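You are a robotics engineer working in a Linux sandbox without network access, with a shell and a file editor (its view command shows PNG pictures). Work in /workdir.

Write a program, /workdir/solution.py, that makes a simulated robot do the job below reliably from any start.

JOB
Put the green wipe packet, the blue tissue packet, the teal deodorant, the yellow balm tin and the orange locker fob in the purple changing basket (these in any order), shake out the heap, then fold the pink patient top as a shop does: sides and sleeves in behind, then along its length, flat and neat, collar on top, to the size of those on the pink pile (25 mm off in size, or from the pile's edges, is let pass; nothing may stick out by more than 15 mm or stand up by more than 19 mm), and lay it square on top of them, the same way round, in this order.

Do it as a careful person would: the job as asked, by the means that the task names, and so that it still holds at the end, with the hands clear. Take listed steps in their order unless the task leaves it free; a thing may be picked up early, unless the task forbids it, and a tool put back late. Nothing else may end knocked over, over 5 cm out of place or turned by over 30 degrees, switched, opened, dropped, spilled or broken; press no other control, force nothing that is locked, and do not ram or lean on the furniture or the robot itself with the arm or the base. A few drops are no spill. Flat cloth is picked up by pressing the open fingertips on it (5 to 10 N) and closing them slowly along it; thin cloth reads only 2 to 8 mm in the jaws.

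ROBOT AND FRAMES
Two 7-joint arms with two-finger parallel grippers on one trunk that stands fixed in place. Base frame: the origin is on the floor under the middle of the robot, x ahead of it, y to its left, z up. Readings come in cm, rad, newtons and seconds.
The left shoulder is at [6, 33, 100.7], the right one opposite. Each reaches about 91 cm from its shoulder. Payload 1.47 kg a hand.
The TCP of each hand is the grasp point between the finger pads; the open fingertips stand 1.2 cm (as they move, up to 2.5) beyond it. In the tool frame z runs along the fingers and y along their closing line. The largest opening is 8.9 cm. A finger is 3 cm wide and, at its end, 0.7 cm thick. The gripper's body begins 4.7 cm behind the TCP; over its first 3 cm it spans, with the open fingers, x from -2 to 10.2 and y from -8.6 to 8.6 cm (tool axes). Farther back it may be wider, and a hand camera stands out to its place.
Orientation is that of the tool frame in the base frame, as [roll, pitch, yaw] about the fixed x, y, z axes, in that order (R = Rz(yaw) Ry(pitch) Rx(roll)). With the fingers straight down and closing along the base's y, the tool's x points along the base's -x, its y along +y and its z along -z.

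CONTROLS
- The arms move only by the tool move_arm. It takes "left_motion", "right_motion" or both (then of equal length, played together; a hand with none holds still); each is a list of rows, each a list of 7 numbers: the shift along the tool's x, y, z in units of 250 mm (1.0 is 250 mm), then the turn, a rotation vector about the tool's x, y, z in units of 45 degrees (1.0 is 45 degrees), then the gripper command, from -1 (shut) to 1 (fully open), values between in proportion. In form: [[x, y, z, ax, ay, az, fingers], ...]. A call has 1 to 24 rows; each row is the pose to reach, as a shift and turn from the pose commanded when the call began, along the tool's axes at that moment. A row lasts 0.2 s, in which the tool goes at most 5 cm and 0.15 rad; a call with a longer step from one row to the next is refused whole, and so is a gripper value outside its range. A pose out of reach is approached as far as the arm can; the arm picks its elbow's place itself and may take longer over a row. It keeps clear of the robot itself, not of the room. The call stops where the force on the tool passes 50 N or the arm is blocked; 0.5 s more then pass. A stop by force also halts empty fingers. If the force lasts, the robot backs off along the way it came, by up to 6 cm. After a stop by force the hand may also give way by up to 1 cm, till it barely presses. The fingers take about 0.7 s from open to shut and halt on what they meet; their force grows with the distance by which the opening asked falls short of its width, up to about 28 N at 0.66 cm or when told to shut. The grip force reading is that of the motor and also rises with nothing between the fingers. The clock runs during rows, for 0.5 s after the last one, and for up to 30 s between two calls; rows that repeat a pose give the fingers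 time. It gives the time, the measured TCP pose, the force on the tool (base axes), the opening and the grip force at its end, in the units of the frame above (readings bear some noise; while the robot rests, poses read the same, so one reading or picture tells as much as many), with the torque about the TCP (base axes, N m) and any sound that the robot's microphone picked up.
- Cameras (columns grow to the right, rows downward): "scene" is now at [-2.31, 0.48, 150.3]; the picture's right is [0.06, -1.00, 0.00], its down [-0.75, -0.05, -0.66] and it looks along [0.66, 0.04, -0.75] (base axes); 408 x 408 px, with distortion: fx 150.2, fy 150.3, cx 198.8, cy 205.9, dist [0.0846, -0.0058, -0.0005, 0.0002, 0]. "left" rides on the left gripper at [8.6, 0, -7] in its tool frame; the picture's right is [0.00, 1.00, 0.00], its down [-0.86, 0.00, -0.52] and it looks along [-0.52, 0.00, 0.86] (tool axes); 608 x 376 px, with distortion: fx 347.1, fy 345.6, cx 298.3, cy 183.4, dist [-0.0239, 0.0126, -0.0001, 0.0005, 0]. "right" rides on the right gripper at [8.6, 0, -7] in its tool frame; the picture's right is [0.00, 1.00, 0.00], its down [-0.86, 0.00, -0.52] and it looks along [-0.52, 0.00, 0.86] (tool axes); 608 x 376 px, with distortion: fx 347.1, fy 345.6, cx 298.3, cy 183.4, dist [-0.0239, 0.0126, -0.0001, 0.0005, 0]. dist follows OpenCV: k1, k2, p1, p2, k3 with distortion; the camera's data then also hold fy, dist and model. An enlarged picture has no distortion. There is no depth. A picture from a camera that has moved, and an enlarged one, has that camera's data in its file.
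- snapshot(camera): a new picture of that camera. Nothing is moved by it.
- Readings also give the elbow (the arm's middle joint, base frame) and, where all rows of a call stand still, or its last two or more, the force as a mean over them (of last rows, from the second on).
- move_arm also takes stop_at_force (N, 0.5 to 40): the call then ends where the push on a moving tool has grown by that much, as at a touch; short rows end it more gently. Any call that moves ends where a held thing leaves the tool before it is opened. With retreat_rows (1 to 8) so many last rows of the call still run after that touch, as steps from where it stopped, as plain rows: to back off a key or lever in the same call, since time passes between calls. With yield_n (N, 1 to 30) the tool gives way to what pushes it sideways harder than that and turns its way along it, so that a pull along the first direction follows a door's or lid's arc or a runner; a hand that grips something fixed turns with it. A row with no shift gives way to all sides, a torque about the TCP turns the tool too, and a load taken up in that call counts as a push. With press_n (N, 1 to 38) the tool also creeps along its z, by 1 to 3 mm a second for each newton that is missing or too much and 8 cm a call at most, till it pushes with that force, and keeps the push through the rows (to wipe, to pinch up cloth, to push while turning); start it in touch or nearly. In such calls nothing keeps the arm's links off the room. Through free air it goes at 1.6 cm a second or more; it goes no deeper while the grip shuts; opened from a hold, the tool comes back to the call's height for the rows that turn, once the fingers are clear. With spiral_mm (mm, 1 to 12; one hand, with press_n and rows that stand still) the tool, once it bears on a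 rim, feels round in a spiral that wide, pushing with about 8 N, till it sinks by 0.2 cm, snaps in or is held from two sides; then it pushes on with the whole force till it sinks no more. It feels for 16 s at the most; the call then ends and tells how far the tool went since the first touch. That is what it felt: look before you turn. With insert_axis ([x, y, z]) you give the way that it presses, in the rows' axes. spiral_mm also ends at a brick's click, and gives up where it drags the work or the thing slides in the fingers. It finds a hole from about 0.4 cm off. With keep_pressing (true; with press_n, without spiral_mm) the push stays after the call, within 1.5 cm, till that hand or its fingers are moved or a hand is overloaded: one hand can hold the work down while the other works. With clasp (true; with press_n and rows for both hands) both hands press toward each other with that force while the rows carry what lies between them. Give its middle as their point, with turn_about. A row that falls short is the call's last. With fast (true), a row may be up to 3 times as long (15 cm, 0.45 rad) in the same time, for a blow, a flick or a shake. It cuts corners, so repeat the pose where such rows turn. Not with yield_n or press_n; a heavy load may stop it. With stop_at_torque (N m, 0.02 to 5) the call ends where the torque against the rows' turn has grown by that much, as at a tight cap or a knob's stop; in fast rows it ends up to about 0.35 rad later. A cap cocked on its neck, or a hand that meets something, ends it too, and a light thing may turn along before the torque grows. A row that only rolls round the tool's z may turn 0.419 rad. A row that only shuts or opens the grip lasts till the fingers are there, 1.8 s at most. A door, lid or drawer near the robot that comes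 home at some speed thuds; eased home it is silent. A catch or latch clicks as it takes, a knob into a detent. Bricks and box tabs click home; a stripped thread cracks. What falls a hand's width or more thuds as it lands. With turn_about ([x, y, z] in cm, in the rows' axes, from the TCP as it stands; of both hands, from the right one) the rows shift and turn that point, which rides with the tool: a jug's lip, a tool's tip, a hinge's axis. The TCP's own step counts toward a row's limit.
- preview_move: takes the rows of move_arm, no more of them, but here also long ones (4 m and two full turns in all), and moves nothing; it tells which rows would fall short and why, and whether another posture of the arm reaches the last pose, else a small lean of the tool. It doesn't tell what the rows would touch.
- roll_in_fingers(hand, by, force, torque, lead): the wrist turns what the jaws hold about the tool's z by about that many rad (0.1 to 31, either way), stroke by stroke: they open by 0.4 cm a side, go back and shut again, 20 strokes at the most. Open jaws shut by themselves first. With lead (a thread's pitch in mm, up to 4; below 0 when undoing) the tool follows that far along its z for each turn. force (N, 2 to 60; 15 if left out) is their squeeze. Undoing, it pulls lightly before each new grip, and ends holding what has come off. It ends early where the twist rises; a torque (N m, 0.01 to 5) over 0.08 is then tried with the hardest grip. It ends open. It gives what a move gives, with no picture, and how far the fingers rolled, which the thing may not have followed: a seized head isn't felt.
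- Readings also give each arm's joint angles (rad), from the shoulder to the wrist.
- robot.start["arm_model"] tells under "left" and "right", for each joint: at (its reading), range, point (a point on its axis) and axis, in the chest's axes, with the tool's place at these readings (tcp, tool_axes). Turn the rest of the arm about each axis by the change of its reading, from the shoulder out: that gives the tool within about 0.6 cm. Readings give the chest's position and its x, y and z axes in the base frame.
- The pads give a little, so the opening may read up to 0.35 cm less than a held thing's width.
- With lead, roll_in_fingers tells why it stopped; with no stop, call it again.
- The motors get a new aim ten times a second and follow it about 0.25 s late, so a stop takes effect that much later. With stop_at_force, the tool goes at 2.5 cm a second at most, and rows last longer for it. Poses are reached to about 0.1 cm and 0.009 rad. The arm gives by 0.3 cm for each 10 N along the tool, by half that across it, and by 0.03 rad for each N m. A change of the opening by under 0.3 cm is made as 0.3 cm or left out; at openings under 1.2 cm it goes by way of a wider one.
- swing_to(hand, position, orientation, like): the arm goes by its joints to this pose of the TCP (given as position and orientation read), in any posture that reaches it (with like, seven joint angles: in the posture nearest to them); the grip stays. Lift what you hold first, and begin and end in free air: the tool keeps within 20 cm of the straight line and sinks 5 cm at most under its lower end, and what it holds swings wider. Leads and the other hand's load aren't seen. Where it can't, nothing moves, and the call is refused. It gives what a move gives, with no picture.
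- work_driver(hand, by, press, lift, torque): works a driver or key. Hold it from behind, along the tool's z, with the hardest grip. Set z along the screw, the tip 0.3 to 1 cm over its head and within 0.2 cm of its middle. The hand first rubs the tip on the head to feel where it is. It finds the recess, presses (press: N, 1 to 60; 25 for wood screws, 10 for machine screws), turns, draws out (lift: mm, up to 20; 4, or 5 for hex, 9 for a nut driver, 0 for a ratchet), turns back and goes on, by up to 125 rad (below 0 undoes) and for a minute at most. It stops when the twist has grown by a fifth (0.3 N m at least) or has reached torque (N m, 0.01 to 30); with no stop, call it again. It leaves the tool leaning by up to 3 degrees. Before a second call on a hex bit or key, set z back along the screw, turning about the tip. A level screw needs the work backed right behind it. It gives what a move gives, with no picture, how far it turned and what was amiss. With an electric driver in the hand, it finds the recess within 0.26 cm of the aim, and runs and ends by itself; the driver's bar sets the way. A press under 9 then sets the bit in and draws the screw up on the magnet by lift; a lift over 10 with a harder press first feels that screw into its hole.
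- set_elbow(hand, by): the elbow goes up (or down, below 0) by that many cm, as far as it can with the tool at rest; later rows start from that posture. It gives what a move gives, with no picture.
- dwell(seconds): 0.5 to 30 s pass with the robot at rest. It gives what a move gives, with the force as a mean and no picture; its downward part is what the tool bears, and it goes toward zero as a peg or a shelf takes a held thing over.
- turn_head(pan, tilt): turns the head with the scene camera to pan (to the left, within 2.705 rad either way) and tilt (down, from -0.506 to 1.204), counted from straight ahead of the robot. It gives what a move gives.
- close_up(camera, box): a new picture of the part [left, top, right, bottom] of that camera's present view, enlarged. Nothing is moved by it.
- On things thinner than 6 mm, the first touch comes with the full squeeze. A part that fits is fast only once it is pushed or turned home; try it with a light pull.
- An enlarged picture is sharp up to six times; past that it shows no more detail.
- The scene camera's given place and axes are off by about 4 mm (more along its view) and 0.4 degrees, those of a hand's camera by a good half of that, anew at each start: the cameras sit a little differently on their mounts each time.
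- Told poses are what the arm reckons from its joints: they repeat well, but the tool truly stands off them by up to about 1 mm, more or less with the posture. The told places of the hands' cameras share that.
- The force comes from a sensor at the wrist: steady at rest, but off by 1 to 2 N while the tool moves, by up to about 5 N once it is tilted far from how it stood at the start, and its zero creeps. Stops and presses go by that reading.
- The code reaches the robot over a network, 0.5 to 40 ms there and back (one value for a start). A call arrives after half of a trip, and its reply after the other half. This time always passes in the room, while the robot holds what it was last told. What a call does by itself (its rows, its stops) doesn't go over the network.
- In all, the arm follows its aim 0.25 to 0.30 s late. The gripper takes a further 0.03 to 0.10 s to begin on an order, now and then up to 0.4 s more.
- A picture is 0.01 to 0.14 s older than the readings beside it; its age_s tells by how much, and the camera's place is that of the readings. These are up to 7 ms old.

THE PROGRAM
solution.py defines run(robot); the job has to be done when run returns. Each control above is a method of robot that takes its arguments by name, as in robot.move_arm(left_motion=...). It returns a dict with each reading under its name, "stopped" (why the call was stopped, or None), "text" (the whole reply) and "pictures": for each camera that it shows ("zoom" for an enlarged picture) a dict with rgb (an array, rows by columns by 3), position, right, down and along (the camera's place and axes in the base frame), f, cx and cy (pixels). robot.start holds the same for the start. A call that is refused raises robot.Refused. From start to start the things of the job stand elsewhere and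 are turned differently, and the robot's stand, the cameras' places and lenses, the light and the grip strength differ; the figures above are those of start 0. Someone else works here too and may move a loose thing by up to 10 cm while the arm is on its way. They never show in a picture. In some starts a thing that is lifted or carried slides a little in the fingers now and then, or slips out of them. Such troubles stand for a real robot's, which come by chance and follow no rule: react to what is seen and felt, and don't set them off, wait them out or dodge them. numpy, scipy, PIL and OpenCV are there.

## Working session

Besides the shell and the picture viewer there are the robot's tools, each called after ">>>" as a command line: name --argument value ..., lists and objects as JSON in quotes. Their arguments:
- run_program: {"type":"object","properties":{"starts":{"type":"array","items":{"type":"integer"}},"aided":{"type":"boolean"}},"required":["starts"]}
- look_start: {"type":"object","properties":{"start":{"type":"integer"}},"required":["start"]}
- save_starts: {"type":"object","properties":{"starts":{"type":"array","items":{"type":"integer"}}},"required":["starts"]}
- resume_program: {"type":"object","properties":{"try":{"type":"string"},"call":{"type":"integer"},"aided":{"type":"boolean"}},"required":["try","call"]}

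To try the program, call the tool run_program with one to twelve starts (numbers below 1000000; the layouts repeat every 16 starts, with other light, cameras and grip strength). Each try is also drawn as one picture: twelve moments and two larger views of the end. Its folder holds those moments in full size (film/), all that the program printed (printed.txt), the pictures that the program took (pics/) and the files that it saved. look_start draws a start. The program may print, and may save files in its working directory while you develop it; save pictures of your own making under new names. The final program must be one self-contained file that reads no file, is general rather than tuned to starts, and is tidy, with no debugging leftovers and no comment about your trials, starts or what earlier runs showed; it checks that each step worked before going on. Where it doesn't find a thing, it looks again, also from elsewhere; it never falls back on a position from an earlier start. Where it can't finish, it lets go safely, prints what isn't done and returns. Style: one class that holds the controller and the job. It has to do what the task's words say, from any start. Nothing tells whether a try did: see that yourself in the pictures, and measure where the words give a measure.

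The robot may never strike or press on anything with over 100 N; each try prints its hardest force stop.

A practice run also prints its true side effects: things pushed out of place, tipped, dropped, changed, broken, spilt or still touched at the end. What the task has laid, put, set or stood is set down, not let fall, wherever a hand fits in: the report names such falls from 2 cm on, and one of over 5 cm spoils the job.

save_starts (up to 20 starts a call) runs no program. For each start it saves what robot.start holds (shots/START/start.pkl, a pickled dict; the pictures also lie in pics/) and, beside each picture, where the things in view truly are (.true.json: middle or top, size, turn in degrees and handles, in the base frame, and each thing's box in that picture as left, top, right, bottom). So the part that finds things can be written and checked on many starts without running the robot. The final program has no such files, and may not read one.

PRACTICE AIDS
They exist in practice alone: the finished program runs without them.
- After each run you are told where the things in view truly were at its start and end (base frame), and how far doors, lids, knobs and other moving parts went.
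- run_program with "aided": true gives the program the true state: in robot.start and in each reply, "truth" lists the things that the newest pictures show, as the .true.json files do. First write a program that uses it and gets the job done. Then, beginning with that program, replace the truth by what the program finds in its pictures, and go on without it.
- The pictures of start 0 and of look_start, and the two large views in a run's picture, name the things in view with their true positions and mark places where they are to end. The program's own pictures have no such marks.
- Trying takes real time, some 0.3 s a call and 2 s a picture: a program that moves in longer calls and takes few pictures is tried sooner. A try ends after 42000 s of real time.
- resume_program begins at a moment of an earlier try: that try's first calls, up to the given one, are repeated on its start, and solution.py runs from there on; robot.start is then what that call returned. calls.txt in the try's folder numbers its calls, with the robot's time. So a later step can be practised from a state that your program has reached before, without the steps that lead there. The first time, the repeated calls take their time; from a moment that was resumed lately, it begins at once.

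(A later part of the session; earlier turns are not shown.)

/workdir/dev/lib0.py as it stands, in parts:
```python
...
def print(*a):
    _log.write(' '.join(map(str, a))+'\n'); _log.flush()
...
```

```bash
cd /workdir && ls && ls dev runs && cat dev/lib0.py && cat dev/mk.sh dev/last.sh dev/mont.py dev/util.py
```

```text
dev
pics
runs
shots
solution.py
start0
dev:
chain.py
e1.py
e2.py
e3.py
e4.py
e5.py
e6.py
kin.py
last.sh
lib0.py
mk.sh
mont.py
optfling.py
util.py

runs:
002_start1
003_start0
004_start0
005_start0
006_start0
007_start0
009_start0
009_start16
009_start32
009_start48
010_start0
011_start0
011_start16
011_start32
011_start48
import time, pickle
_log = open('log.txt', 'w')
def print(*a):
    _log.write(' '.join(map(str, a))+'\n'); _log.flush()
import numpy as np, cv2
from scipy.spatial.transform import Rotation as Rot
np.set_printoptions(precision=2, suppress=True, linewidth=200)
SH = {'left': np.array([6, 33, 100.7]), 'right': np.array([6, -33, 100.7])}
D = np.radians
def tool(az, lean, spin=0):
    return (Rot.from_euler('z', D(az))*Rot.from_euler('y', -D(lean))).as_matrix()@np.diag([1.0, -1, -1])@Rot.from_euler('z', D(spin)).as_matrix()
def azim(h, p): return np.degrees(np.arctan2(p[1]-SH[h][1], p[0]-SH[h][0]))
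class C:
    def __init__(s, robot, g=None):
        s.robot = robot; s.r = robot.start; s.g = g or {'left': 1.0, 'right': 1.0}
        if 'left_position' not in s.r: s.r = robot.dwell(seconds=0.5)
        s.cmd = {h: s.pose(h) for h in SH}; s.n = 0
    def pose(s, h):
        return np.array(s.r[h+'_position'], float), Rot.from_euler('xyz', s.r[h+'_orientation']).as_matrix()
    def rows(s, paths, **kw):
        n = max(len(v) for v in paths.values())
        paths = {h: list(v)+[v[-1]]*(n-len(v)) for h, v in paths.items()}
        for i in range(0, n, 24):
            a = {}
            for h, v in paths.items():
                p0, R0 = s.cmd[h]
                a[h+'_motion'] = [[*(R0.T@(np.array(p)-p0)/25), *(Rot.from_matrix(R0.T@R).as_rotvec()/(np.pi/4)), float(g)] for p, R, g in v[i:i+24]]
            t0 = time.time(); s.r = s.robot.move_arm(**a, **kw)
            msg = ''
            for h, v in paths.items():
                p, R, g = v[i:i+24][-1]; s.g[h] = g; pm, Rm = s.pose(h)
                e = np.linalg.norm(pm-p); er = Rot.from_matrix(R.T@Rm).magnitude()
                s.cmd[h] = (np.array(p, float), R) if (e < 0.35 and er < 0.02 and not s.r['stopped']) else (pm, Rm)
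                msg += f" {h[0]} {pm} e {e:.2f} {er:.3f} F {s.r[h+'_contact_force']} o {s.r[h+'_opening']} j {np.array(s.r[h+'_joint angles'])}"
            print(f"t {s.r['time']} real {time.time()-t0:.1f}", msg, s.extra())
            if s.r['stopped']: break
        return s.r
    def extra(s):
        return [l for l in s.r['text'].split('\n') if not l.startswith(('time', 'left_', 'right_', 'chest', 'head', 'left joints', 'right joints'))] or ''
    def line(s, a, b, n, g):
        w = Rot.from_matrix(a[1].T@b[1]).as_rotvec()
        return [(a[0]+(np.array(b[0])-a[0])*k/n, a[1]@Rot.from_rotvec(w*k/n).as_matrix(), g) for k in range(1, n+1)]
    def go(s, step=4.7, rot=0.14, hold=0, kw={}, **t):
        t = {h: (np.array(v[0], float), s.cmd[h][1] if v[1] is None else v[1], v[2] if len(v) > 2 else s.g[h]) for h, v in t.items()}
        n = max(max(np.linalg.norm(p-s.cmd[h][0])/step, Rot.from_matrix(s.cmd[h][1].T@R).magnitude()/rot) for h, (p, R, g) in t.items())
        n = max(1, int(np.ceil(n)))
        return s.rows({h: s.line(s.cmd[h], v, n, v[2])+[v]*hold for h, v in t.items()}, **kw)
    def grip(s, n=1, kw={}, **t):
        return s.rows({h: [(*s.cmd[h], s.g[h]+(g-s.g[h])*k/n) for k in range(1, n+1)] for h, g in t.items()}, **kw)
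    def swing(s, h, p, R, like=None):
        kw = {} if like is None else {'like': list(like)}
        s.r = s.robot.swing_to(hand=h, position=[float(v) for v in p], orientation=[float(v) for v in Rot.from_matrix(R).as_euler('xyz')], **kw)
        s.cmd[h] = s.pose(h); print('swing', s.r['time'], s.r[h+'_position'], s.r[h+'_joint angles'], s.r['stopped'], s.extra())
    def truth(s, r):
        for t in r.get('truth') or []:
            if t['name'] == 'pink patient top':
                print('   TRUTH', {k: v for k, v in t.items() if k not in ('name', 'corners')}); return t
    def snap(s, cam='scene'):
        r = s.robot.snapshot(camera=cam); s.t = s.truth(r); return r['pictures'][cam]
    def zoom(s, box, cam='scene'):
        r = s.robot.close_up(camera=cam, box=[int(v) for v in box]); s.t = s.truth(r); return r['pictures']['zoom']
#!/bin/sh
cat /workdir/dev/lib0.py "$1" > /workdir/solution.py
#!/bin/sh
# usage: last.sh cols height npics
cd /workdir; date; R=$(ls -d runs/*/ | tail -1); echo $R; cut -c1-330 $R/log.txt | tail -${4:-40}; python3 dev/mont.py pics/m.png $1 $2 $(ls $R/pics/*.png | tail -$3)
import sys, cv2, numpy as np, glob, os
# usage: mont.py out cols height files...
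out, cols, H = sys.argv[1], int(sys.argv[2]), int(sys.argv[3])
ims=[]
for f in sys.argv[4:]:
    im=cv2.imread(f); im=cv2.resize(im,(int(im.shape[1]*H/im.shape[0]),H),interpolation=cv2.INTER_CUBIC if im.shape[0]<H else cv2.INTER_AREA)
    cv2.putText(im,os.path.basename(f)[:-4],(3,14),0,0.45,(0,255,255),1); ims.append(im)
rows=[np.hstack(ims[i:i+cols]) for i in range(0,len(ims),cols)]
W=max(r.shape[1] for r in rows)
cv2.imwrite(out,np.vstack([np.pad(r,((0,0),(0,W-r.shape[1]),(0,0))) for r in rows]))
import numpy as np, cv2, json, pickle, glob, os
from scipy.spatial.transform import Rotation as Rot
def loadpic(path):
    path = path[:-4] if path.endswith('.png') else path
    d = json.load(open(path+'.json')); d = {k:(np.array(v) if isinstance(v,list) else v) for k,v in d.items()}
    d['rgb'] = cv2.imread(path+'.png')[:,:,::-1].copy(); return d
def project(c, P):
    P = np.asarray(P,float); d = P-c['position']
    z = d@c['along']; x = d@c['right']/z; y = d@c['down']/z
    if c.get('dist') is not None:
        k1,k2,p1,p2,k3 = c['dist']; r2=x*x+y*y; s=1+k1*r2+k2*r2*r2+k3*r2**3
        x,y = x*s+2*p1*x*y+p2*(r2+2*x*x), y*s+p1*(r2+2*y*y)+2*p2*x*y
    return np.stack([c['f']*x+c['cx'], c.get('fy',c['f'])*y+c['cy']],-1)
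def ray(c, uv):
    uv=np.asarray(uv,float); x=(uv[...,0]-c['cx'])/c['f']; y=(uv[...,1]-c['cy'])/c.get('fy',c['f'])
    if c.get('dist') is not None:
        k1,k2,p1,p2,k3 = c['dist']; x0,y0=x,y
        for _ in range(15):
            r2=x*x+y*y; s=1+k1*r2+k2*r2*r2+k3*r2**3
            x,y=(x0-2*p1*x*y-p2*(r2+2*x*x))/s,(y0-p1*(r2+2*y*y)-2*p2*x*y)/s
    return c['along']+x[...,None]*c['right']+y[...,None]*c['down']
def onplane(c, uv, z):
    d=ray(c,uv); return c['position']+d*((z-c['position'][2])/d[...,2])[...,None]
def ortho(c, z=74.0, x=(35,130), y=(-65,85), s=6, grid=True):
    xs=x[1]-np.arange(int((x[1]-x[0])*s))/s; ys=y[1]-np.arange(int((y[1]-y[0])*s))/s
    X,Y=np.meshgrid(xs,ys,indexing='ij'); uv=project(c,np.stack([X,Y,X*0+z],-1)).astype(np.float32)
    im=cv2.remap(np.ascontiguousarray(c['rgb'][:,:,::-1]),uv[...,0],uv[...,1],cv2.INTER_LINEAR)
    if grid:
        for gx in range(int(np.ceil(x[0]/10))*10,int(x[1]),10):
            for gy in range(int(np.ceil(y[0]/10))*10,int(y[1]),10):
                cv2.drawMarker(im,(int((y[1]-gy)*s),int((x[1]-gx)*s)),(0,255,255),cv2.MARKER_CROSS,5)
            cv2.putText(im,str(gx),(0,int((x[1]-gx)*s)+4),0,0.4,(0,255,255))
        for gy in range(int(np.ceil(y[0]/10))*10,int(y[1]),10): cv2.putText(im,str(gy),(int((y[1]-gy)*s)-8,12),0,0.4,(0,255,255))
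    return im
```

```bash
cd /workdir && cat dev/e6.py && cat dev/kin.py && cat dev/chain.py && cat shots/0/pics/*scene.true.json | head -150
```

```text
FS = [150.2, 185.4, 138.1, 175.8, 163.8, 156.1, 178.5, 194.9, 176.9, 191.1, 156.5, 189.6]
def swivel(c, h):
    p, R = c.pose(h); e = np.array(c.r[h+'_elbow'])-SH[h]; w = p-R[:, 2]*24.7-R[:, 0]*7.6-SH[h]; w /= np.linalg.norm(w)
    up = np.array([0, 0, 1.0])-w*w[2]; up /= np.linalg.norm(up); side = np.cross(up, w)*(1 if h == 'left' else -1)
    return round(float(np.degrees(np.arctan2(e@side, e@up))))
def run(robot):
    v = FS.index(robot.start['pictures']['scene']['f'])
    c = C(robot)
    like = [[0, -0.3, 0, 2.2, 0, 0.8, 0], [-1.6, 0.6, 1.7, 2.2, -0.7, 0.8, 0.3], [-1.3, 1.1, 1.4, 2.2, -1.0, 1.0, 0.3]][v % 3]
    c.swing('left', [55, 40, 110], tool(5, 30), like)
    c.swing('right', [55, -20, 110], tool(10, 30), like)
    def rep(name, n):
        print('##', name, 'extra', round(c.r['time']-rep.t-n*0.2-0.5, 1), swivel(c, 'left'), swivel(c, 'right'), np.array(c.r['left_joint angles']), np.array(c.r['right_joint angles'])); rep.t = c.r['time']
    if v >= 3:
        for h in SH: c.r = robot.set_elbow(hand=h, by=-10)
    rep.t = c.r['time']; rep('start', -2.5)
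    def both(name, pl, pr, ll, lr=None, **k):
        lr = ll if lr is None else lr
        t = dict(left=(np.array(pl, float), tool(azim('left', pl), ll)), right=(np.array(pr, float), tool(azim('right', pr), lr)))
        n = int(np.ceil(max(max(np.linalg.norm(p-c.cmd[h][0])/4.7, Rot.from_matrix(c.cmd[h][1].T@R).magnitude()/0.14) for h, (p, R) in t.items())))
        c.go(**t); rep(name, n)
    both('far', [86, 44, 100], [86, -12, 100], 45)
    both('high', [66, 44, 148], [66, -12, 148], 85)
    both('mid', [62, 44, 130], [62, -12, 130], 50)
    both('near', [52, 44, 100], [52, -12, 100], 10)
    both('far', [86, 44, 100], [86, -12, 100], 45)
    both('mid', [62, 44, 135], [62, -12, 135], 65)
    path = [(56, 135), (52, 135), (51, 135), (58, 135), (71, 133), (80, 130), (82, 128), (84, 119), (85, 110), (80, 103), (72, 100), (64, 100)]
    L = [65]*8+[60, 55, 50, 45]
    c.rows({h: [(np.array([x, y, z]), tool(azim(h, [70, y]), l), 1) for (x, z), l in zip(path, L)] for h, y in (('left', 44), ('right', -12))}, fast=True); rep('fling', 12)
    both('cross', [64, 15, 148], [50, -30, 100], 90, 30)
    both('cross2', [50, 45, 100], [64, 10, 148], 30, 90)
    both('back', [55, 40, 110], [55, -20, 110], 30)
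    for i in range(2):
        for g in (-1, 1, 0):
            c.grip(left=g); rep('grip', 0)
    c.rows({'left': [(c.cmd['left'][0]+[0, 0, 0.1*k], c.cmd['left'][1], -1) for k in range(1, 4)]}); rep('gripmove', 3); print(c.r['left_opening'])
import numpy as np, pickle
from scipy.spatial.transform import Rotation as Rot
S=pickle.load(open('/workdir/shots/0/start.pkl','rb'))
class Arm:
    def __init__(s,h):
        m=S['arm_model'][h]; s.at=np.array(m['at']); s.rng=np.array(m['range']); s.P=np.array(m['point'])+[0,0,100.7]; s.A=np.array(m['axis']); s.A/=np.linalg.norm(s.A,axis=1)[:,None]
        s.t=np.array(m['tcp'])+[0,0,100.7]; s.R=np.array(m['tool_axes']).T
    def fk(s,q):
        R=np.eye(3); t=np.zeros(3); P=[];A=[]
        for i in range(7):
            P.append(R@s.P[i]+t); A.append(R@s.A[i])
            Ri=Rot.from_rotvec(s.A[i]*(q[i]-s.at[i])).as_matrix()
            t=t+R@(s.P[i]-Ri@s.P[i]); R=R@Ri
        return R@s.t+t, R@s.R, np.array(P), np.array(A)
    def ik(s,p,R,q,it=150):
        q=np.array(q,float)
        for _ in range(it):
            t,Rt,P,A=s.fk(q); e=np.r_[p-t, 25*Rot.from_matrix(R@Rt.T).as_rotvec()]
            if np.linalg.norm(e)<0.02: break
            J=np.vstack([np.cross(A,t-P).T,25*A.T]); d=J.T@np.linalg.solve(J@J.T+2*np.eye(6),e)
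            q=np.clip(q+d*min(1,0.3/np.abs(d).max()),s.rng[:,0],s.rng[:,1])
        return q,np.linalg.norm(e)
def tool(az,lean,spin=0):
    # leaning outward along azimuth az, camera on the upper side
    R0=np.diag([1.0,-1.0,-1.0])
    return (Rot.from_euler('z',az)*Rot.from_euler('y',-lean)).as_matrix()@R0@Rot.from_euler('z',spin).as_matrix()
if __name__=='__main__':
    a=Arm('right')
    for z in (75,80,100,120,140,160):
        out=[]
        for lean in (0,15,30,45,60,75,90,110,130):
            q=np.array([0,0.2,0,1.2,0,1.0,0]); best=None
            for r in np.arange(40,95,0.5):
                q2,e=a.ik(np.array([6+r,-33,z]),tool(0,np.radians(lean)),q)
                if e<0.1: best=r; q=q2
            out.append(best)
        print(z,out)
import numpy as np
def hand_traj(start, path, dt, tail=1.2, tau=0.06):
    # batch: path (B,n,2) -> (T,B,2); linear between rows, two first-order lags
    P=np.concatenate([start[:,None],path],1); n=path.shape[1]; T=int((n*0.2+tail)/dt)
    t=np.arange(T)*dt/0.2; i=np.minimum(t.astype(int),n-1); f=np.clip(t-i,0,1)[:,None,None]
    U=P[:,i].transpose(1,0,2)*(1-f)+P[:,i+1].transpose(1,0,2)*f
    a=U[0].copy(); b=a.copy(); out=np.empty_like(U)
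    for k in range(T):
        a+=(U[k]-a)*dt/tau; b+=(a-b)*dt/tau; out[k]=b
    return out
def sim(start, path, L=50, N=17, drag=0.022, lin=0.0, mu=0.5, ground=74.0, bend=0.0, dt=0.002, frames=False, mass=None):
    start=np.asarray(start,float); path=np.asarray(path,float); B=len(path)
    H=hand_traj(start,path,dt); l=L/N
    X=start[:,None]+np.stack([np.zeros(N+1),-np.arange(N+1)*l],-1)[None]; V=np.zeros_like(X)
    w=np.ones(N+1) if mass is None else 1/np.interp(np.arange(N+1)/N,*mass); w[0]=0; F=[]
    drag=np.reshape(drag,(-1,1,1)); lin=np.reshape(lin,(-1,1,1))
    for k in range(len(H)):
        t=np.gradient(X,axis=1); t/=np.linalg.norm(t,axis=2,keepdims=True)+1e-9; nrm=t[...,::-1]*[-1,1]
        vn=(V*nrm).sum(2,keepdims=True)
        V-=nrm*vn*np.minimum(drag*np.abs(vn)*dt,1)+V*lin*dt; V[...,1]-=981*dt
        if bend:
            c=(X[:,2:]-2*X[:,1:-1]+X[:,:-2])*bend*981/l**4*dt
            V[:,2:]-=c; V[:,:-2]-=c; V[:,1:-1]+=2*c
        Y=X+V*dt; Y[:,0]=H[k]
        for _ in range(4):
            for o in (0,1):
                a=Y[:,o:-1:2]; b=Y[:,o+1::2]; d=b-a; n=np.linalg.norm(d,axis=2,keepdims=True)+1e-9
                wa=w[o:-1:2][None,:,None]; wb=w[o+1::2][None,:,None]; c=d*(1-l/n)/(wa+wb); a+=c*wa; b-=c*wb
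        g=ground(Y[...,0]) if callable(ground) else ground
        pen=np.maximum(g-Y[...,1],0); pen[:,0]=0; Y[...,1]+=pen
        dx=Y[...,0]-X[...,0]; Y[...,0]-=np.sign(dx)*np.minimum(np.abs(dx),mu*pen)
        V=(Y-X)/dt; X=Y
        if frames and k%int(0.1/dt)==0: F.append(X.copy())
    return (X,np.array(F)) if frames else X
if __name__=='__main__':
    np.set_printoptions(precision=0,suppress=True,linewidth=200)
    path=[(74, 139), (84, 133), (86, 122), (85, 108), (80, 95), (72, 86), (65, 82)]
    dr=[0,0.011,0.022,0.044,0.09,0,0,0]; li=[0,0,0,0,0,0.5,1,2]
    X=sim([(66,140)]*8,[path]*8,L=48,drag=dr,lin=li,bend=8)
    for d,l,x in zip(dr,li,X): print(d,l,x[:,0].max().round(1),x[-1,0].round(1))
{"time_s": 0.0, "things": [{"name": "green wipe packet", "centre": [56.7, 31.9, 75.4], "size": [7.0, 4.2, 2.0], "yaw": -4.0, "tilt": 0, "foot_top_z": [74.4, 76.4], "box": [150, 207, 161, 217]}, {"name": "cubicle basket", "top": [66.6, 53.0, 74.4], "size": [19.4, 14.4], "yaw": -111.0}, {"name": "blue tissue packet", "centre": [56.2, 24.5, 75.5], "size": [7.0, 4.5, 2.2], "yaw": -4.0, "tilt": 0, "foot_top_z": [74.4, 76.6], "box": [162, 207, 172, 219]}, {"name": "teal deodorant", "centre": [55.7, 17.5, 77.5], "size": [3.0, 3.0, 6.2], "yaw": -94.0, "tilt": 0, "foot_top_z": [74.4, 80.6], "box": [175, 207, 180, 217]}, {"name": "yellow balm tin", "centre": [55.3, 11.1, 75.5], "size": [3.6, 3.6, 2.2], "yaw": -94.0, "tilt": 0, "foot_top_z": [74.4, 76.6], "box": [186, 212, 191, 218]}, {"name": "orange locker fob", "centre": [54.8, 4.7, 75.2], "size": [3.0, 4.6, 1.6], "yaw": -94.0, "tilt": 0, "foot_top_z": [74.4, 76.0], "box": [196, 213, 201, 220]}, {"name": "pink patient top", "centre": [80.2, 14.3, 78.4], "corners": [[86.5, 21.8, 80.1], [71.1, 21.3, 74.3], [73.6, -0.3, 74.7], [91.1,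 7.1, 75.0]], "top_z": 88.4, "own_corners": [[70.8, 13.4, 74.4], [81.2, 16.1, 74.2], [72.1, 1.7, 75.2], [73.3, 20.2, 74.1]], "lies_open": 0.12, "neck": [91.1, 11.1, 74.5], "box": [173, 168, 207, 199]}, {"name": "toiletries tray", "centre": [55.8, 18.5, 74.4], "size": [36.0, 9.2, 0.8], "yaw": -94.0, "tilt": 0, "foot_top_z": [74.0, 74.8], "box": [147, 207, 205, 224]}]}
```

View /workdir/start0/pics/000_scene.png

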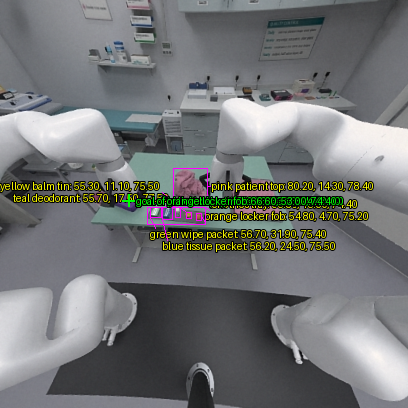

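```bash
cd /workdir && ls runs/009_start0 runs/009_start0/pics runs/010_start0/pics runs/007_start0/pics runs/005_start0/pics pics; cat runs/009_start0/calls.txt | cut -c1-150; cat dev/e4.py dev/e5.py
```

```text
pics:
m.png
o.png
ov_a.png
ov_b.png
z.png

runs/005_start0/pics:
000_left.json
000_left.png
000_right.json
000_right.png
000_scene.json
000_scene.png
005_right.json
005_right.png
009_right.json
009_right.png
014_zoom.json
014_zoom.png
016_zoom.json
016_zoom.png
017_scene.json
017_scene.png
019_zoom.json
019_zoom.png

runs/007_start0/pics:
040_right.json
040_right.png
043_scene.json
043_scene.png
044_right.json
044_right.png
046_right.json
046_right.png
050_zoom.json
050_zoom.png
053_zoom.json
053_zoom.png
056_zoom.json
056_zoom.png

runs/009_start0:
calls.txt
film
film.png
pics
printed.txt
solution.py

runs/009_start0/pics:
000_left.json
000_left.png
000_right.json
000_right.png
000_scene.json
000_scene.png
011_zoom.json
011_zoom.png
013_left.json
013_left.png
015_scene.json
015_scene.png
018_zoom.json
018_zoom.png
022_zoom.json
022_zoom.png
024_zoom.json
024_zoom.png

runs/010_start0/pics:
023_zoom.json
023_zoom.png
026_zoom.json
026_zoom.png
031_zoom.json
031_zoom.png
041_zoom.json
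041_zoom.png
1 4.8 s swing_to
2 9.7 s swing_to
3 12.0 s move_arm
4 14.0 s move_arm
5 18.9 s move_arm
6 21.3 s move_arm
7 24.7 s move_arm
8 24.7 s close_up
9 26.9 s move_arm
10 27.0 s snapshot
11 28.5 s move_arm
12 28.5 s snapshot
13 29.9 s move_arm
14 33.2 s move_arm
15 33.3 s close_up
16 34.1 s move_arm
17 34.9 s move_arm
18 34.9 s close_up
19 37.4 s move_arm
20 37.4 s close_up
FS = [150.2, 185.4, 138.1, 175.8, 163.8, 156.1, 178.5, 194.9, 176.9, 191.1, 156.5, 189.6]
def pinch(c, h, p, lean, spin=0, az=None):
    R = tool(azim(h, p) if az is None else az, lean, spin)
    c.go(**{h: (np.r_[p[:2], 90], R, 1)})
    c.go(**{h: (np.r_[p[:2], 77.0], R, 1)})
    c.rows({h: [(*c.cmd[h], g) for g in (1, 1, 1, .8, .6, .4, .2, 0, -.2, -.4, -.6, -.8, -1, -1, -1)]}, press_n=7, insert_axis=list(R.T@[0, 0, -1.0]))

def run(robot):
    v = FS.index(robot.start['pictures']['scene']['f'])
    print('variant', v, time.time())
    c = C(robot)
    like = [-1.6, 0.6, 1.7, 2.2, -0.7, 0.8, 0.3]
    c.swing('left', [50, 45, 105], tool(0, 30), like)
    c.swing('right', [50, -20, 105], tool(10, 30), like)
    sl = v % 2 == 0
    pinch(c, 'right', np.array([73.5, 2.5]) if sl else np.array([71.0, 13.0]), 25 if sl else 35)
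    c.go(right=([66, 8, 115], tool(30, 60)))
    c.go(right=([62, 12, 150], tool(38, 100)), left=([50, 40, 110], tool(-20, 70)), hold=6)
    c.zoom([80, 20, 320, 260])
    idx = 3 if sl else 1
    p = np.array(c.t['own_corners'][idx])+[0, 0, 1.5]
    R = tool(azim('left', p), 70)
    c.go(left=(p-R[:, 2]*14, R, 1))
    c.snap('left')
    p = np.array(c.t['own_corners'][idx])+[0, 0, 1.5]
    c.go(left=(p+R[:, 2]*0.5, R, 1))
    c.snap('scene')
    c.grip(left=-1)
    w = 29 if sl else 17
    c.go(left=([66, 13+w, 140], tool(0, 90)), right=([66, 13-w, 140], tool(15, 90)))
    c.zoom([80, 20, 320, 260])
    for i in range(6):
        if abs(c.r['left_contact_force'][1]-c.r['right_contact_force'][1]) > 4: break
        w += 1.5
        c.go(left=([66, 13+w, 140], None), right=([66, 13-w, 140], None))
    c.zoom([80, 20, 320, 260])
    if v < 2: path = [(74, 139), (84, 133), (86, 122), (85, 108), (80, 95), (72, 86), (65, 82)]
    else: path = [(60, 140), (52, 140), (50, 140), (56, 140), (70, 139), (83, 133), (86, 122), (85, 108), (80, 95), (72, 86), (65, 82)]
    n = len(path)
    lean = [90 if z > 120 else 90-(120-z)*1.0 for x, z in path]
    c.rows({'left': [(np.array([x, 13+w, z]), tool(0, l), -1) for (x, z), l in zip(path, lean)], 'right': [(np.array([x, 13-w, z]), tool(15, l), -1) for (x, z), l in zip(path, lean)]}, fast=True)
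    c.zoom([130, 110, 270, 250])
    print('end', time.time())
def run(robot):
    c = C(robot, {'left': -1, 'right': -1})
    w = 31.5
    path = [(59, 136), (52, 133), (51, 133), (58, 133), (71, 131), (83, 127), (84, 129), (86, 119), (86, 105), (82, 93), (77, 86), (73, 84)]
    lean = [90 if z > 120 else 90-(120-z)*1.1 for x, z in path]
    c.rows({'left': [(np.array([x, 13+w, z]), tool(0, l), -1) for (x, z), l in zip(path, lean)], 'right': [(np.array([x, 13-w, z]), tool(15, l), -1) for (x, z), l in zip(path, lean)]}, fast=True)
    box = [140, 120, 260, 240]
    c.zoom(box)
    c.go(left=([73, 42, 82], tool(0, 30)), right=([73, -16, 82], tool(15, 30)))
    c.go(left=([73, 28, 92], tool(-5, 30)))
    c.go(left=([73, 11, 79], tool(-15, 30)))
    c.zoom(box)
    c.grip(left=0)
    c.go(left=([70, 14, 95], None))
    c.go(left=([55, 45, 100], tool(0, 20)), right=([73, -2, 92], tool(20, 35)))
    c.go(right=([73, 15, 80], tool(30, 40)))
    c.grip(right=0)
    c.go(right=([70, 12, 95], None))
    c.go(right=([50, -30, 100], tool(0, 20)))
    c.zoom(box)
```

```bash
cd /workdir && python3 dev/mont.py pics/m.png 4 400 $(ls runs/009_start0/pics/*.png | tail -12)
```

```text
(no output)
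```

View /workdir/pics/m.png

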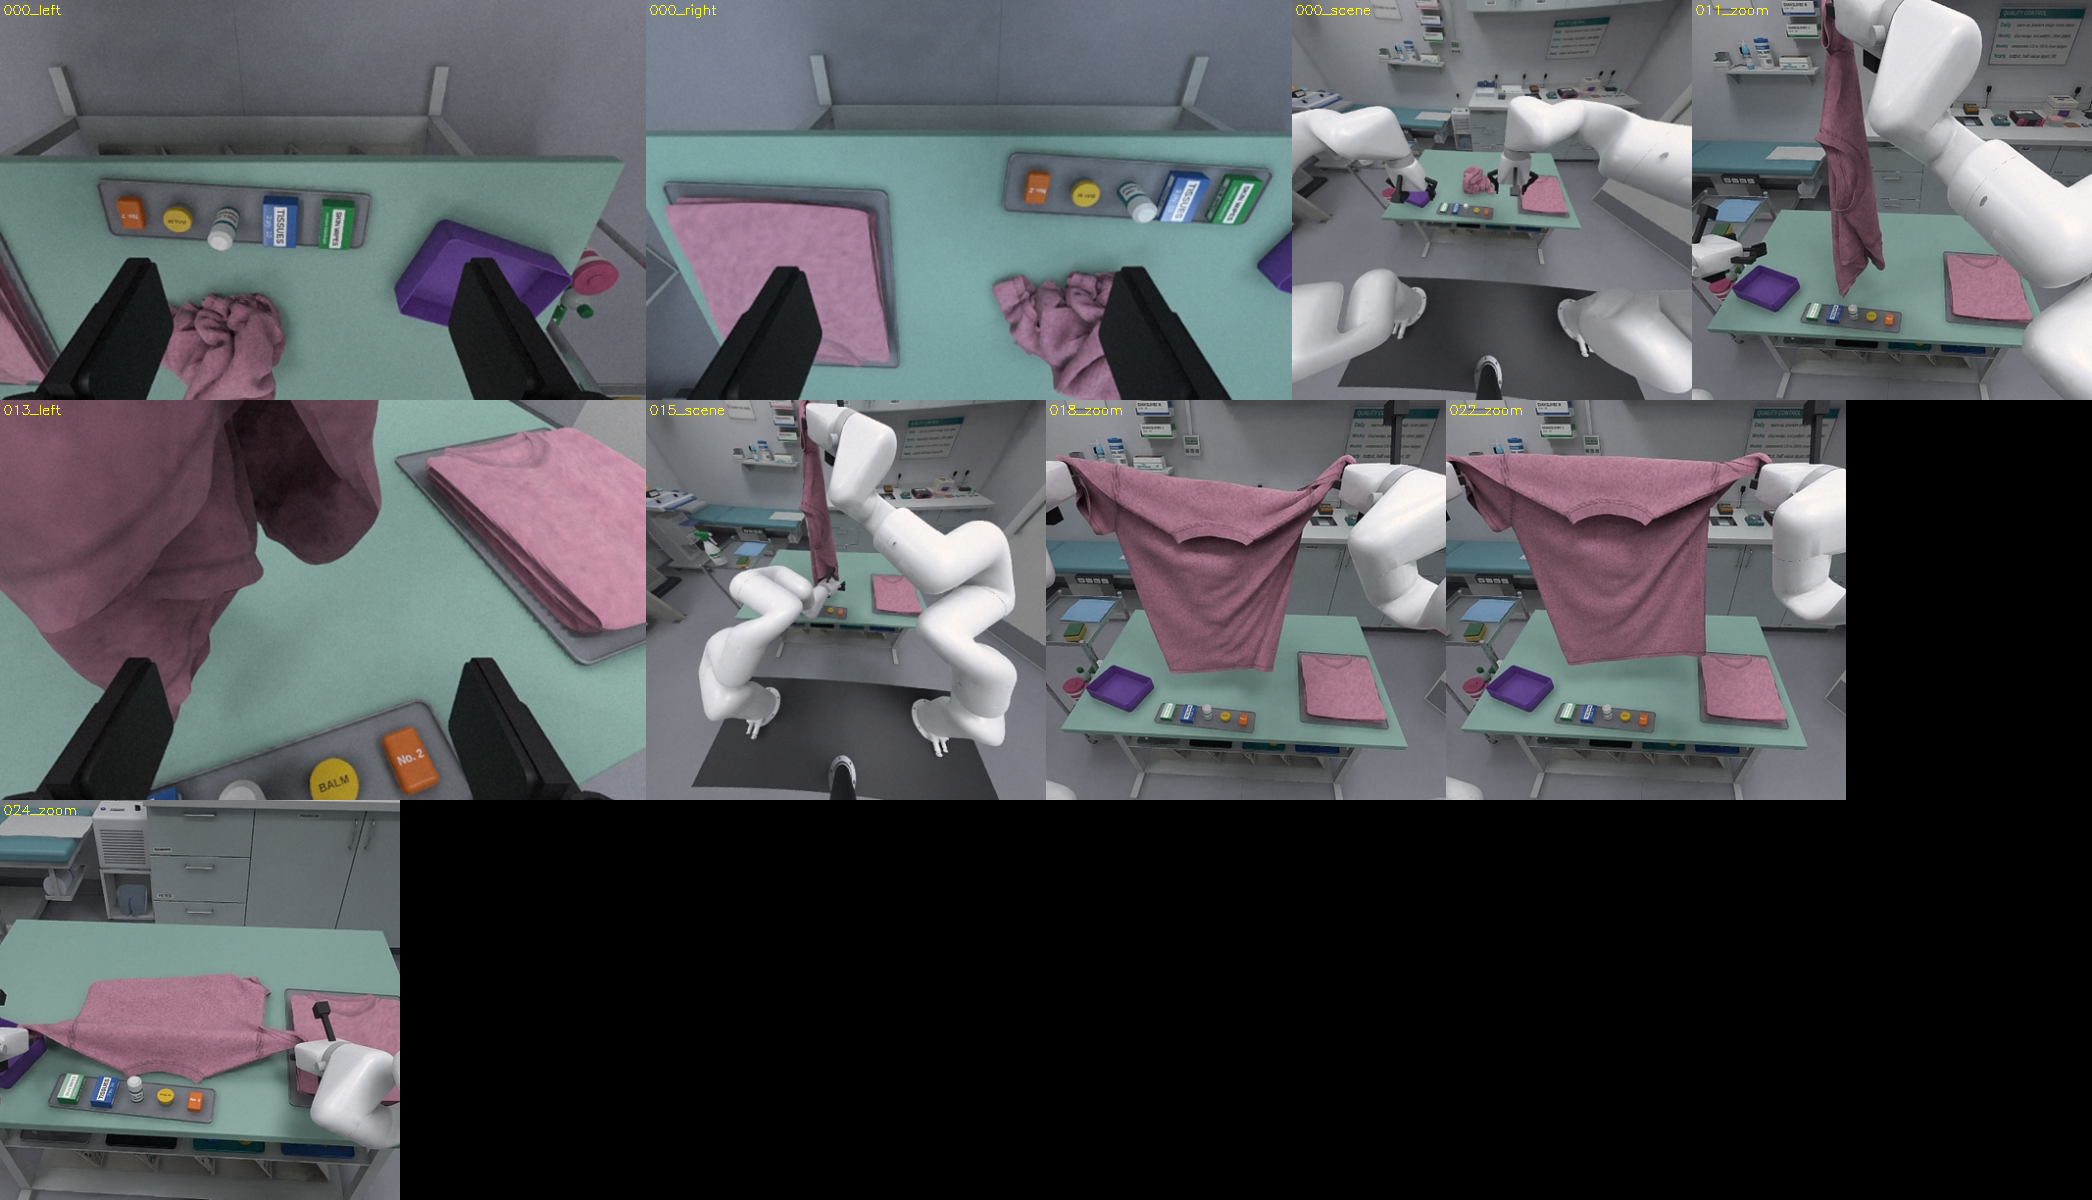

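```bash
cd /workdir && cat > dev/lay.py <<'E'
import json,glob,numpy as np,sys
sys.path.insert(0,'dev')
from util import *
import os
for s in sorted(map(int,os.listdir('shots'))):
    T={}
    for f in glob.glob(f'shots/{s}/pics/*.true.json'):
        for t in json.load(open(f))['things']: T.setdefault(t['name']+('*' if 'top' in t else ''),t)
    if s==0: print({k:{a:b for a,b in v.items() if a!='box'} for k,v in T.items() if 'packet' not in k})
    if s<16: print(s,' | '.join(f"{k[:9]} {v.get('centre',v.get('top'))[:2]} {v.get('yaw','')}" for k,v in sorted(T.items()) if any(w in k for w in('tray','basket*','pile','patient top')) ))
E
python3 dev/lay.py
```

```text
{'cubicle basket*': {'name': 'cubicle basket', 'top': [66.6, 53.0, 74.4], 'size': [19.4, 14.4], 'yaw': -111.0}, 'teal deodorant': {'name': 'teal deodorant', 'centre': [55.7, 17.5, 77.5], 'size': [3.0, 3.0, 6.2], 'yaw': -94.0, 'tilt': 0, 'foot_top_z': [74.4, 80.6]}, 'yellow balm tin': {'name': 'yellow balm tin', 'centre': [55.3, 11.1, 75.5], 'size': [3.6, 3.6, 2.2], 'yaw': -94.0, 'tilt': 0, 'foot_top_z': [74.4, 76.6]}, 'orange locker fob': {'name': 'orange locker fob', 'centre': [54.8, 4.7, 75.2], 'size': [3.0, 4.6, 1.6], 'yaw': -94.0, 'tilt': 0, 'foot_top_z': [74.4, 76.0]}, 'pink patient top': {'name': 'pink patient top', 'centre': [80.2, 14.3, 78.4], 'corners': [[86.5, 21.8, 80.1], [71.1, 21.3, 74.3], [73.6, -0.3, 74.7], [91.1, 7.1, 75.0]], 'top_z': 88.4, 'own_corners': [[70.8, 13.4, 74.4], [81.2, 16.1, 74.2], [72.1, 1.7, 75.2], [73.3, 20.2, 74.1]], 'lies_open': 0.12, 'neck': [91.1, 11.1, 74.5]}, 'toiletries tray': {'name': 'toiletries tray', 'centre': [55.8, 18.5, 74.4], 'size': [36.0, 9.2, 0.8], 'yaw': -94.0, 'tilt': 0, 'foot_top_z': [74.0, 74.8]}}
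0 cubicle b [66.6, 53.0] -111.0 | pink pati [80.2, 14.3]  | toiletrie [55.8, 18.5] -94.0
1 cubicle b [64.2, 63.2] -84.0 | pink pati [81.8, 19.8]  | toiletrie [55.0, 29.1] -90.0
2 cubicle b [62.0, 57.6] -96.0 | linen tra [71.1, -25.1] -89.0 | pink pati [80.2, 19.3]  | toiletrie [56.3, 25.2] -88.0
3 cubicle b [57.5, 54.8] -90.0 | pink pati [80.2, 19.3]  | toiletrie [57.1, 24.6] -89.0
4 cubicle b [66.9, 54.1] -93.0 | pink pati [81.8, 14.8]  | toiletrie [58.0, 23.4] -99.0
5 cubicle b [69.9, 50.6] -100.0 | pink pati [80.2, 14.3]  | toiletrie [55.4, 19.3] -89.0
6 cubicle b [60.1, 53.4] -90.0 | pink pati [80.2, 14.3]  | toiletrie [57.3, 19.7] -99.0
7 cubicle b [67.9, 52.1] -94.0 | pink pati [81.8, 9.8]  | toiletrie [57.6, 19.1] -97.0
8 cubicle b [59.0, 48.3] -91.0 | pink pati [80.2, 14.3]  | toiletrie [56.7, 18.3] -92.0
9 cubicle b [64.9, 53.2] -61.0 | pink pati [80.2, 14.3]  | toiletrie [55.5, 20.2] -94.0
10 cubicle b [68.2, 61.7] -99.0 | pink pati [80.2, 24.3]  | toiletrie [58.5, 30.6] -90.0
11 cubicle b [60.2, 58.8] -96.0 | linen tra [75.8, -23.8] -79.0 | pink pati [80.2, 19.3]  | toiletrie [54.8, 23.6] -90.0
12 cubicle b [65.9, 52.0] -114.0 | pink pati [80.2, 14.3]  | toiletrie [57.2, 18.6] -90.0
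13 cubicle b [62.3, 52.8] -101.0 | pink pati [80.2, 14.3]  | toiletrie [56.7, 18.0] -96.0
14 cubicle b [63.6, 62.0] -95.0 | linen tra [75.3, -18.6] -82.0 | pink pati [81.8, 19.8]  | toiletrie [57.2, 28.1] -93.0
15 cubicle b [64.9, 58.5] -81.0 | pink pati [81.8, 14.8]  | toiletrie [56.0, 24.4] -91.0
```

```bash
cd /workdir && python3 dev/mont.py pics/m.png 4 290 $(for i in 0 1 2 3 4 5 6 7 8 9 10 11 12 13 14 15 16 32 48 64; do ls shots/$i/pics/*left.png; done)
```

```text
(no output)
```

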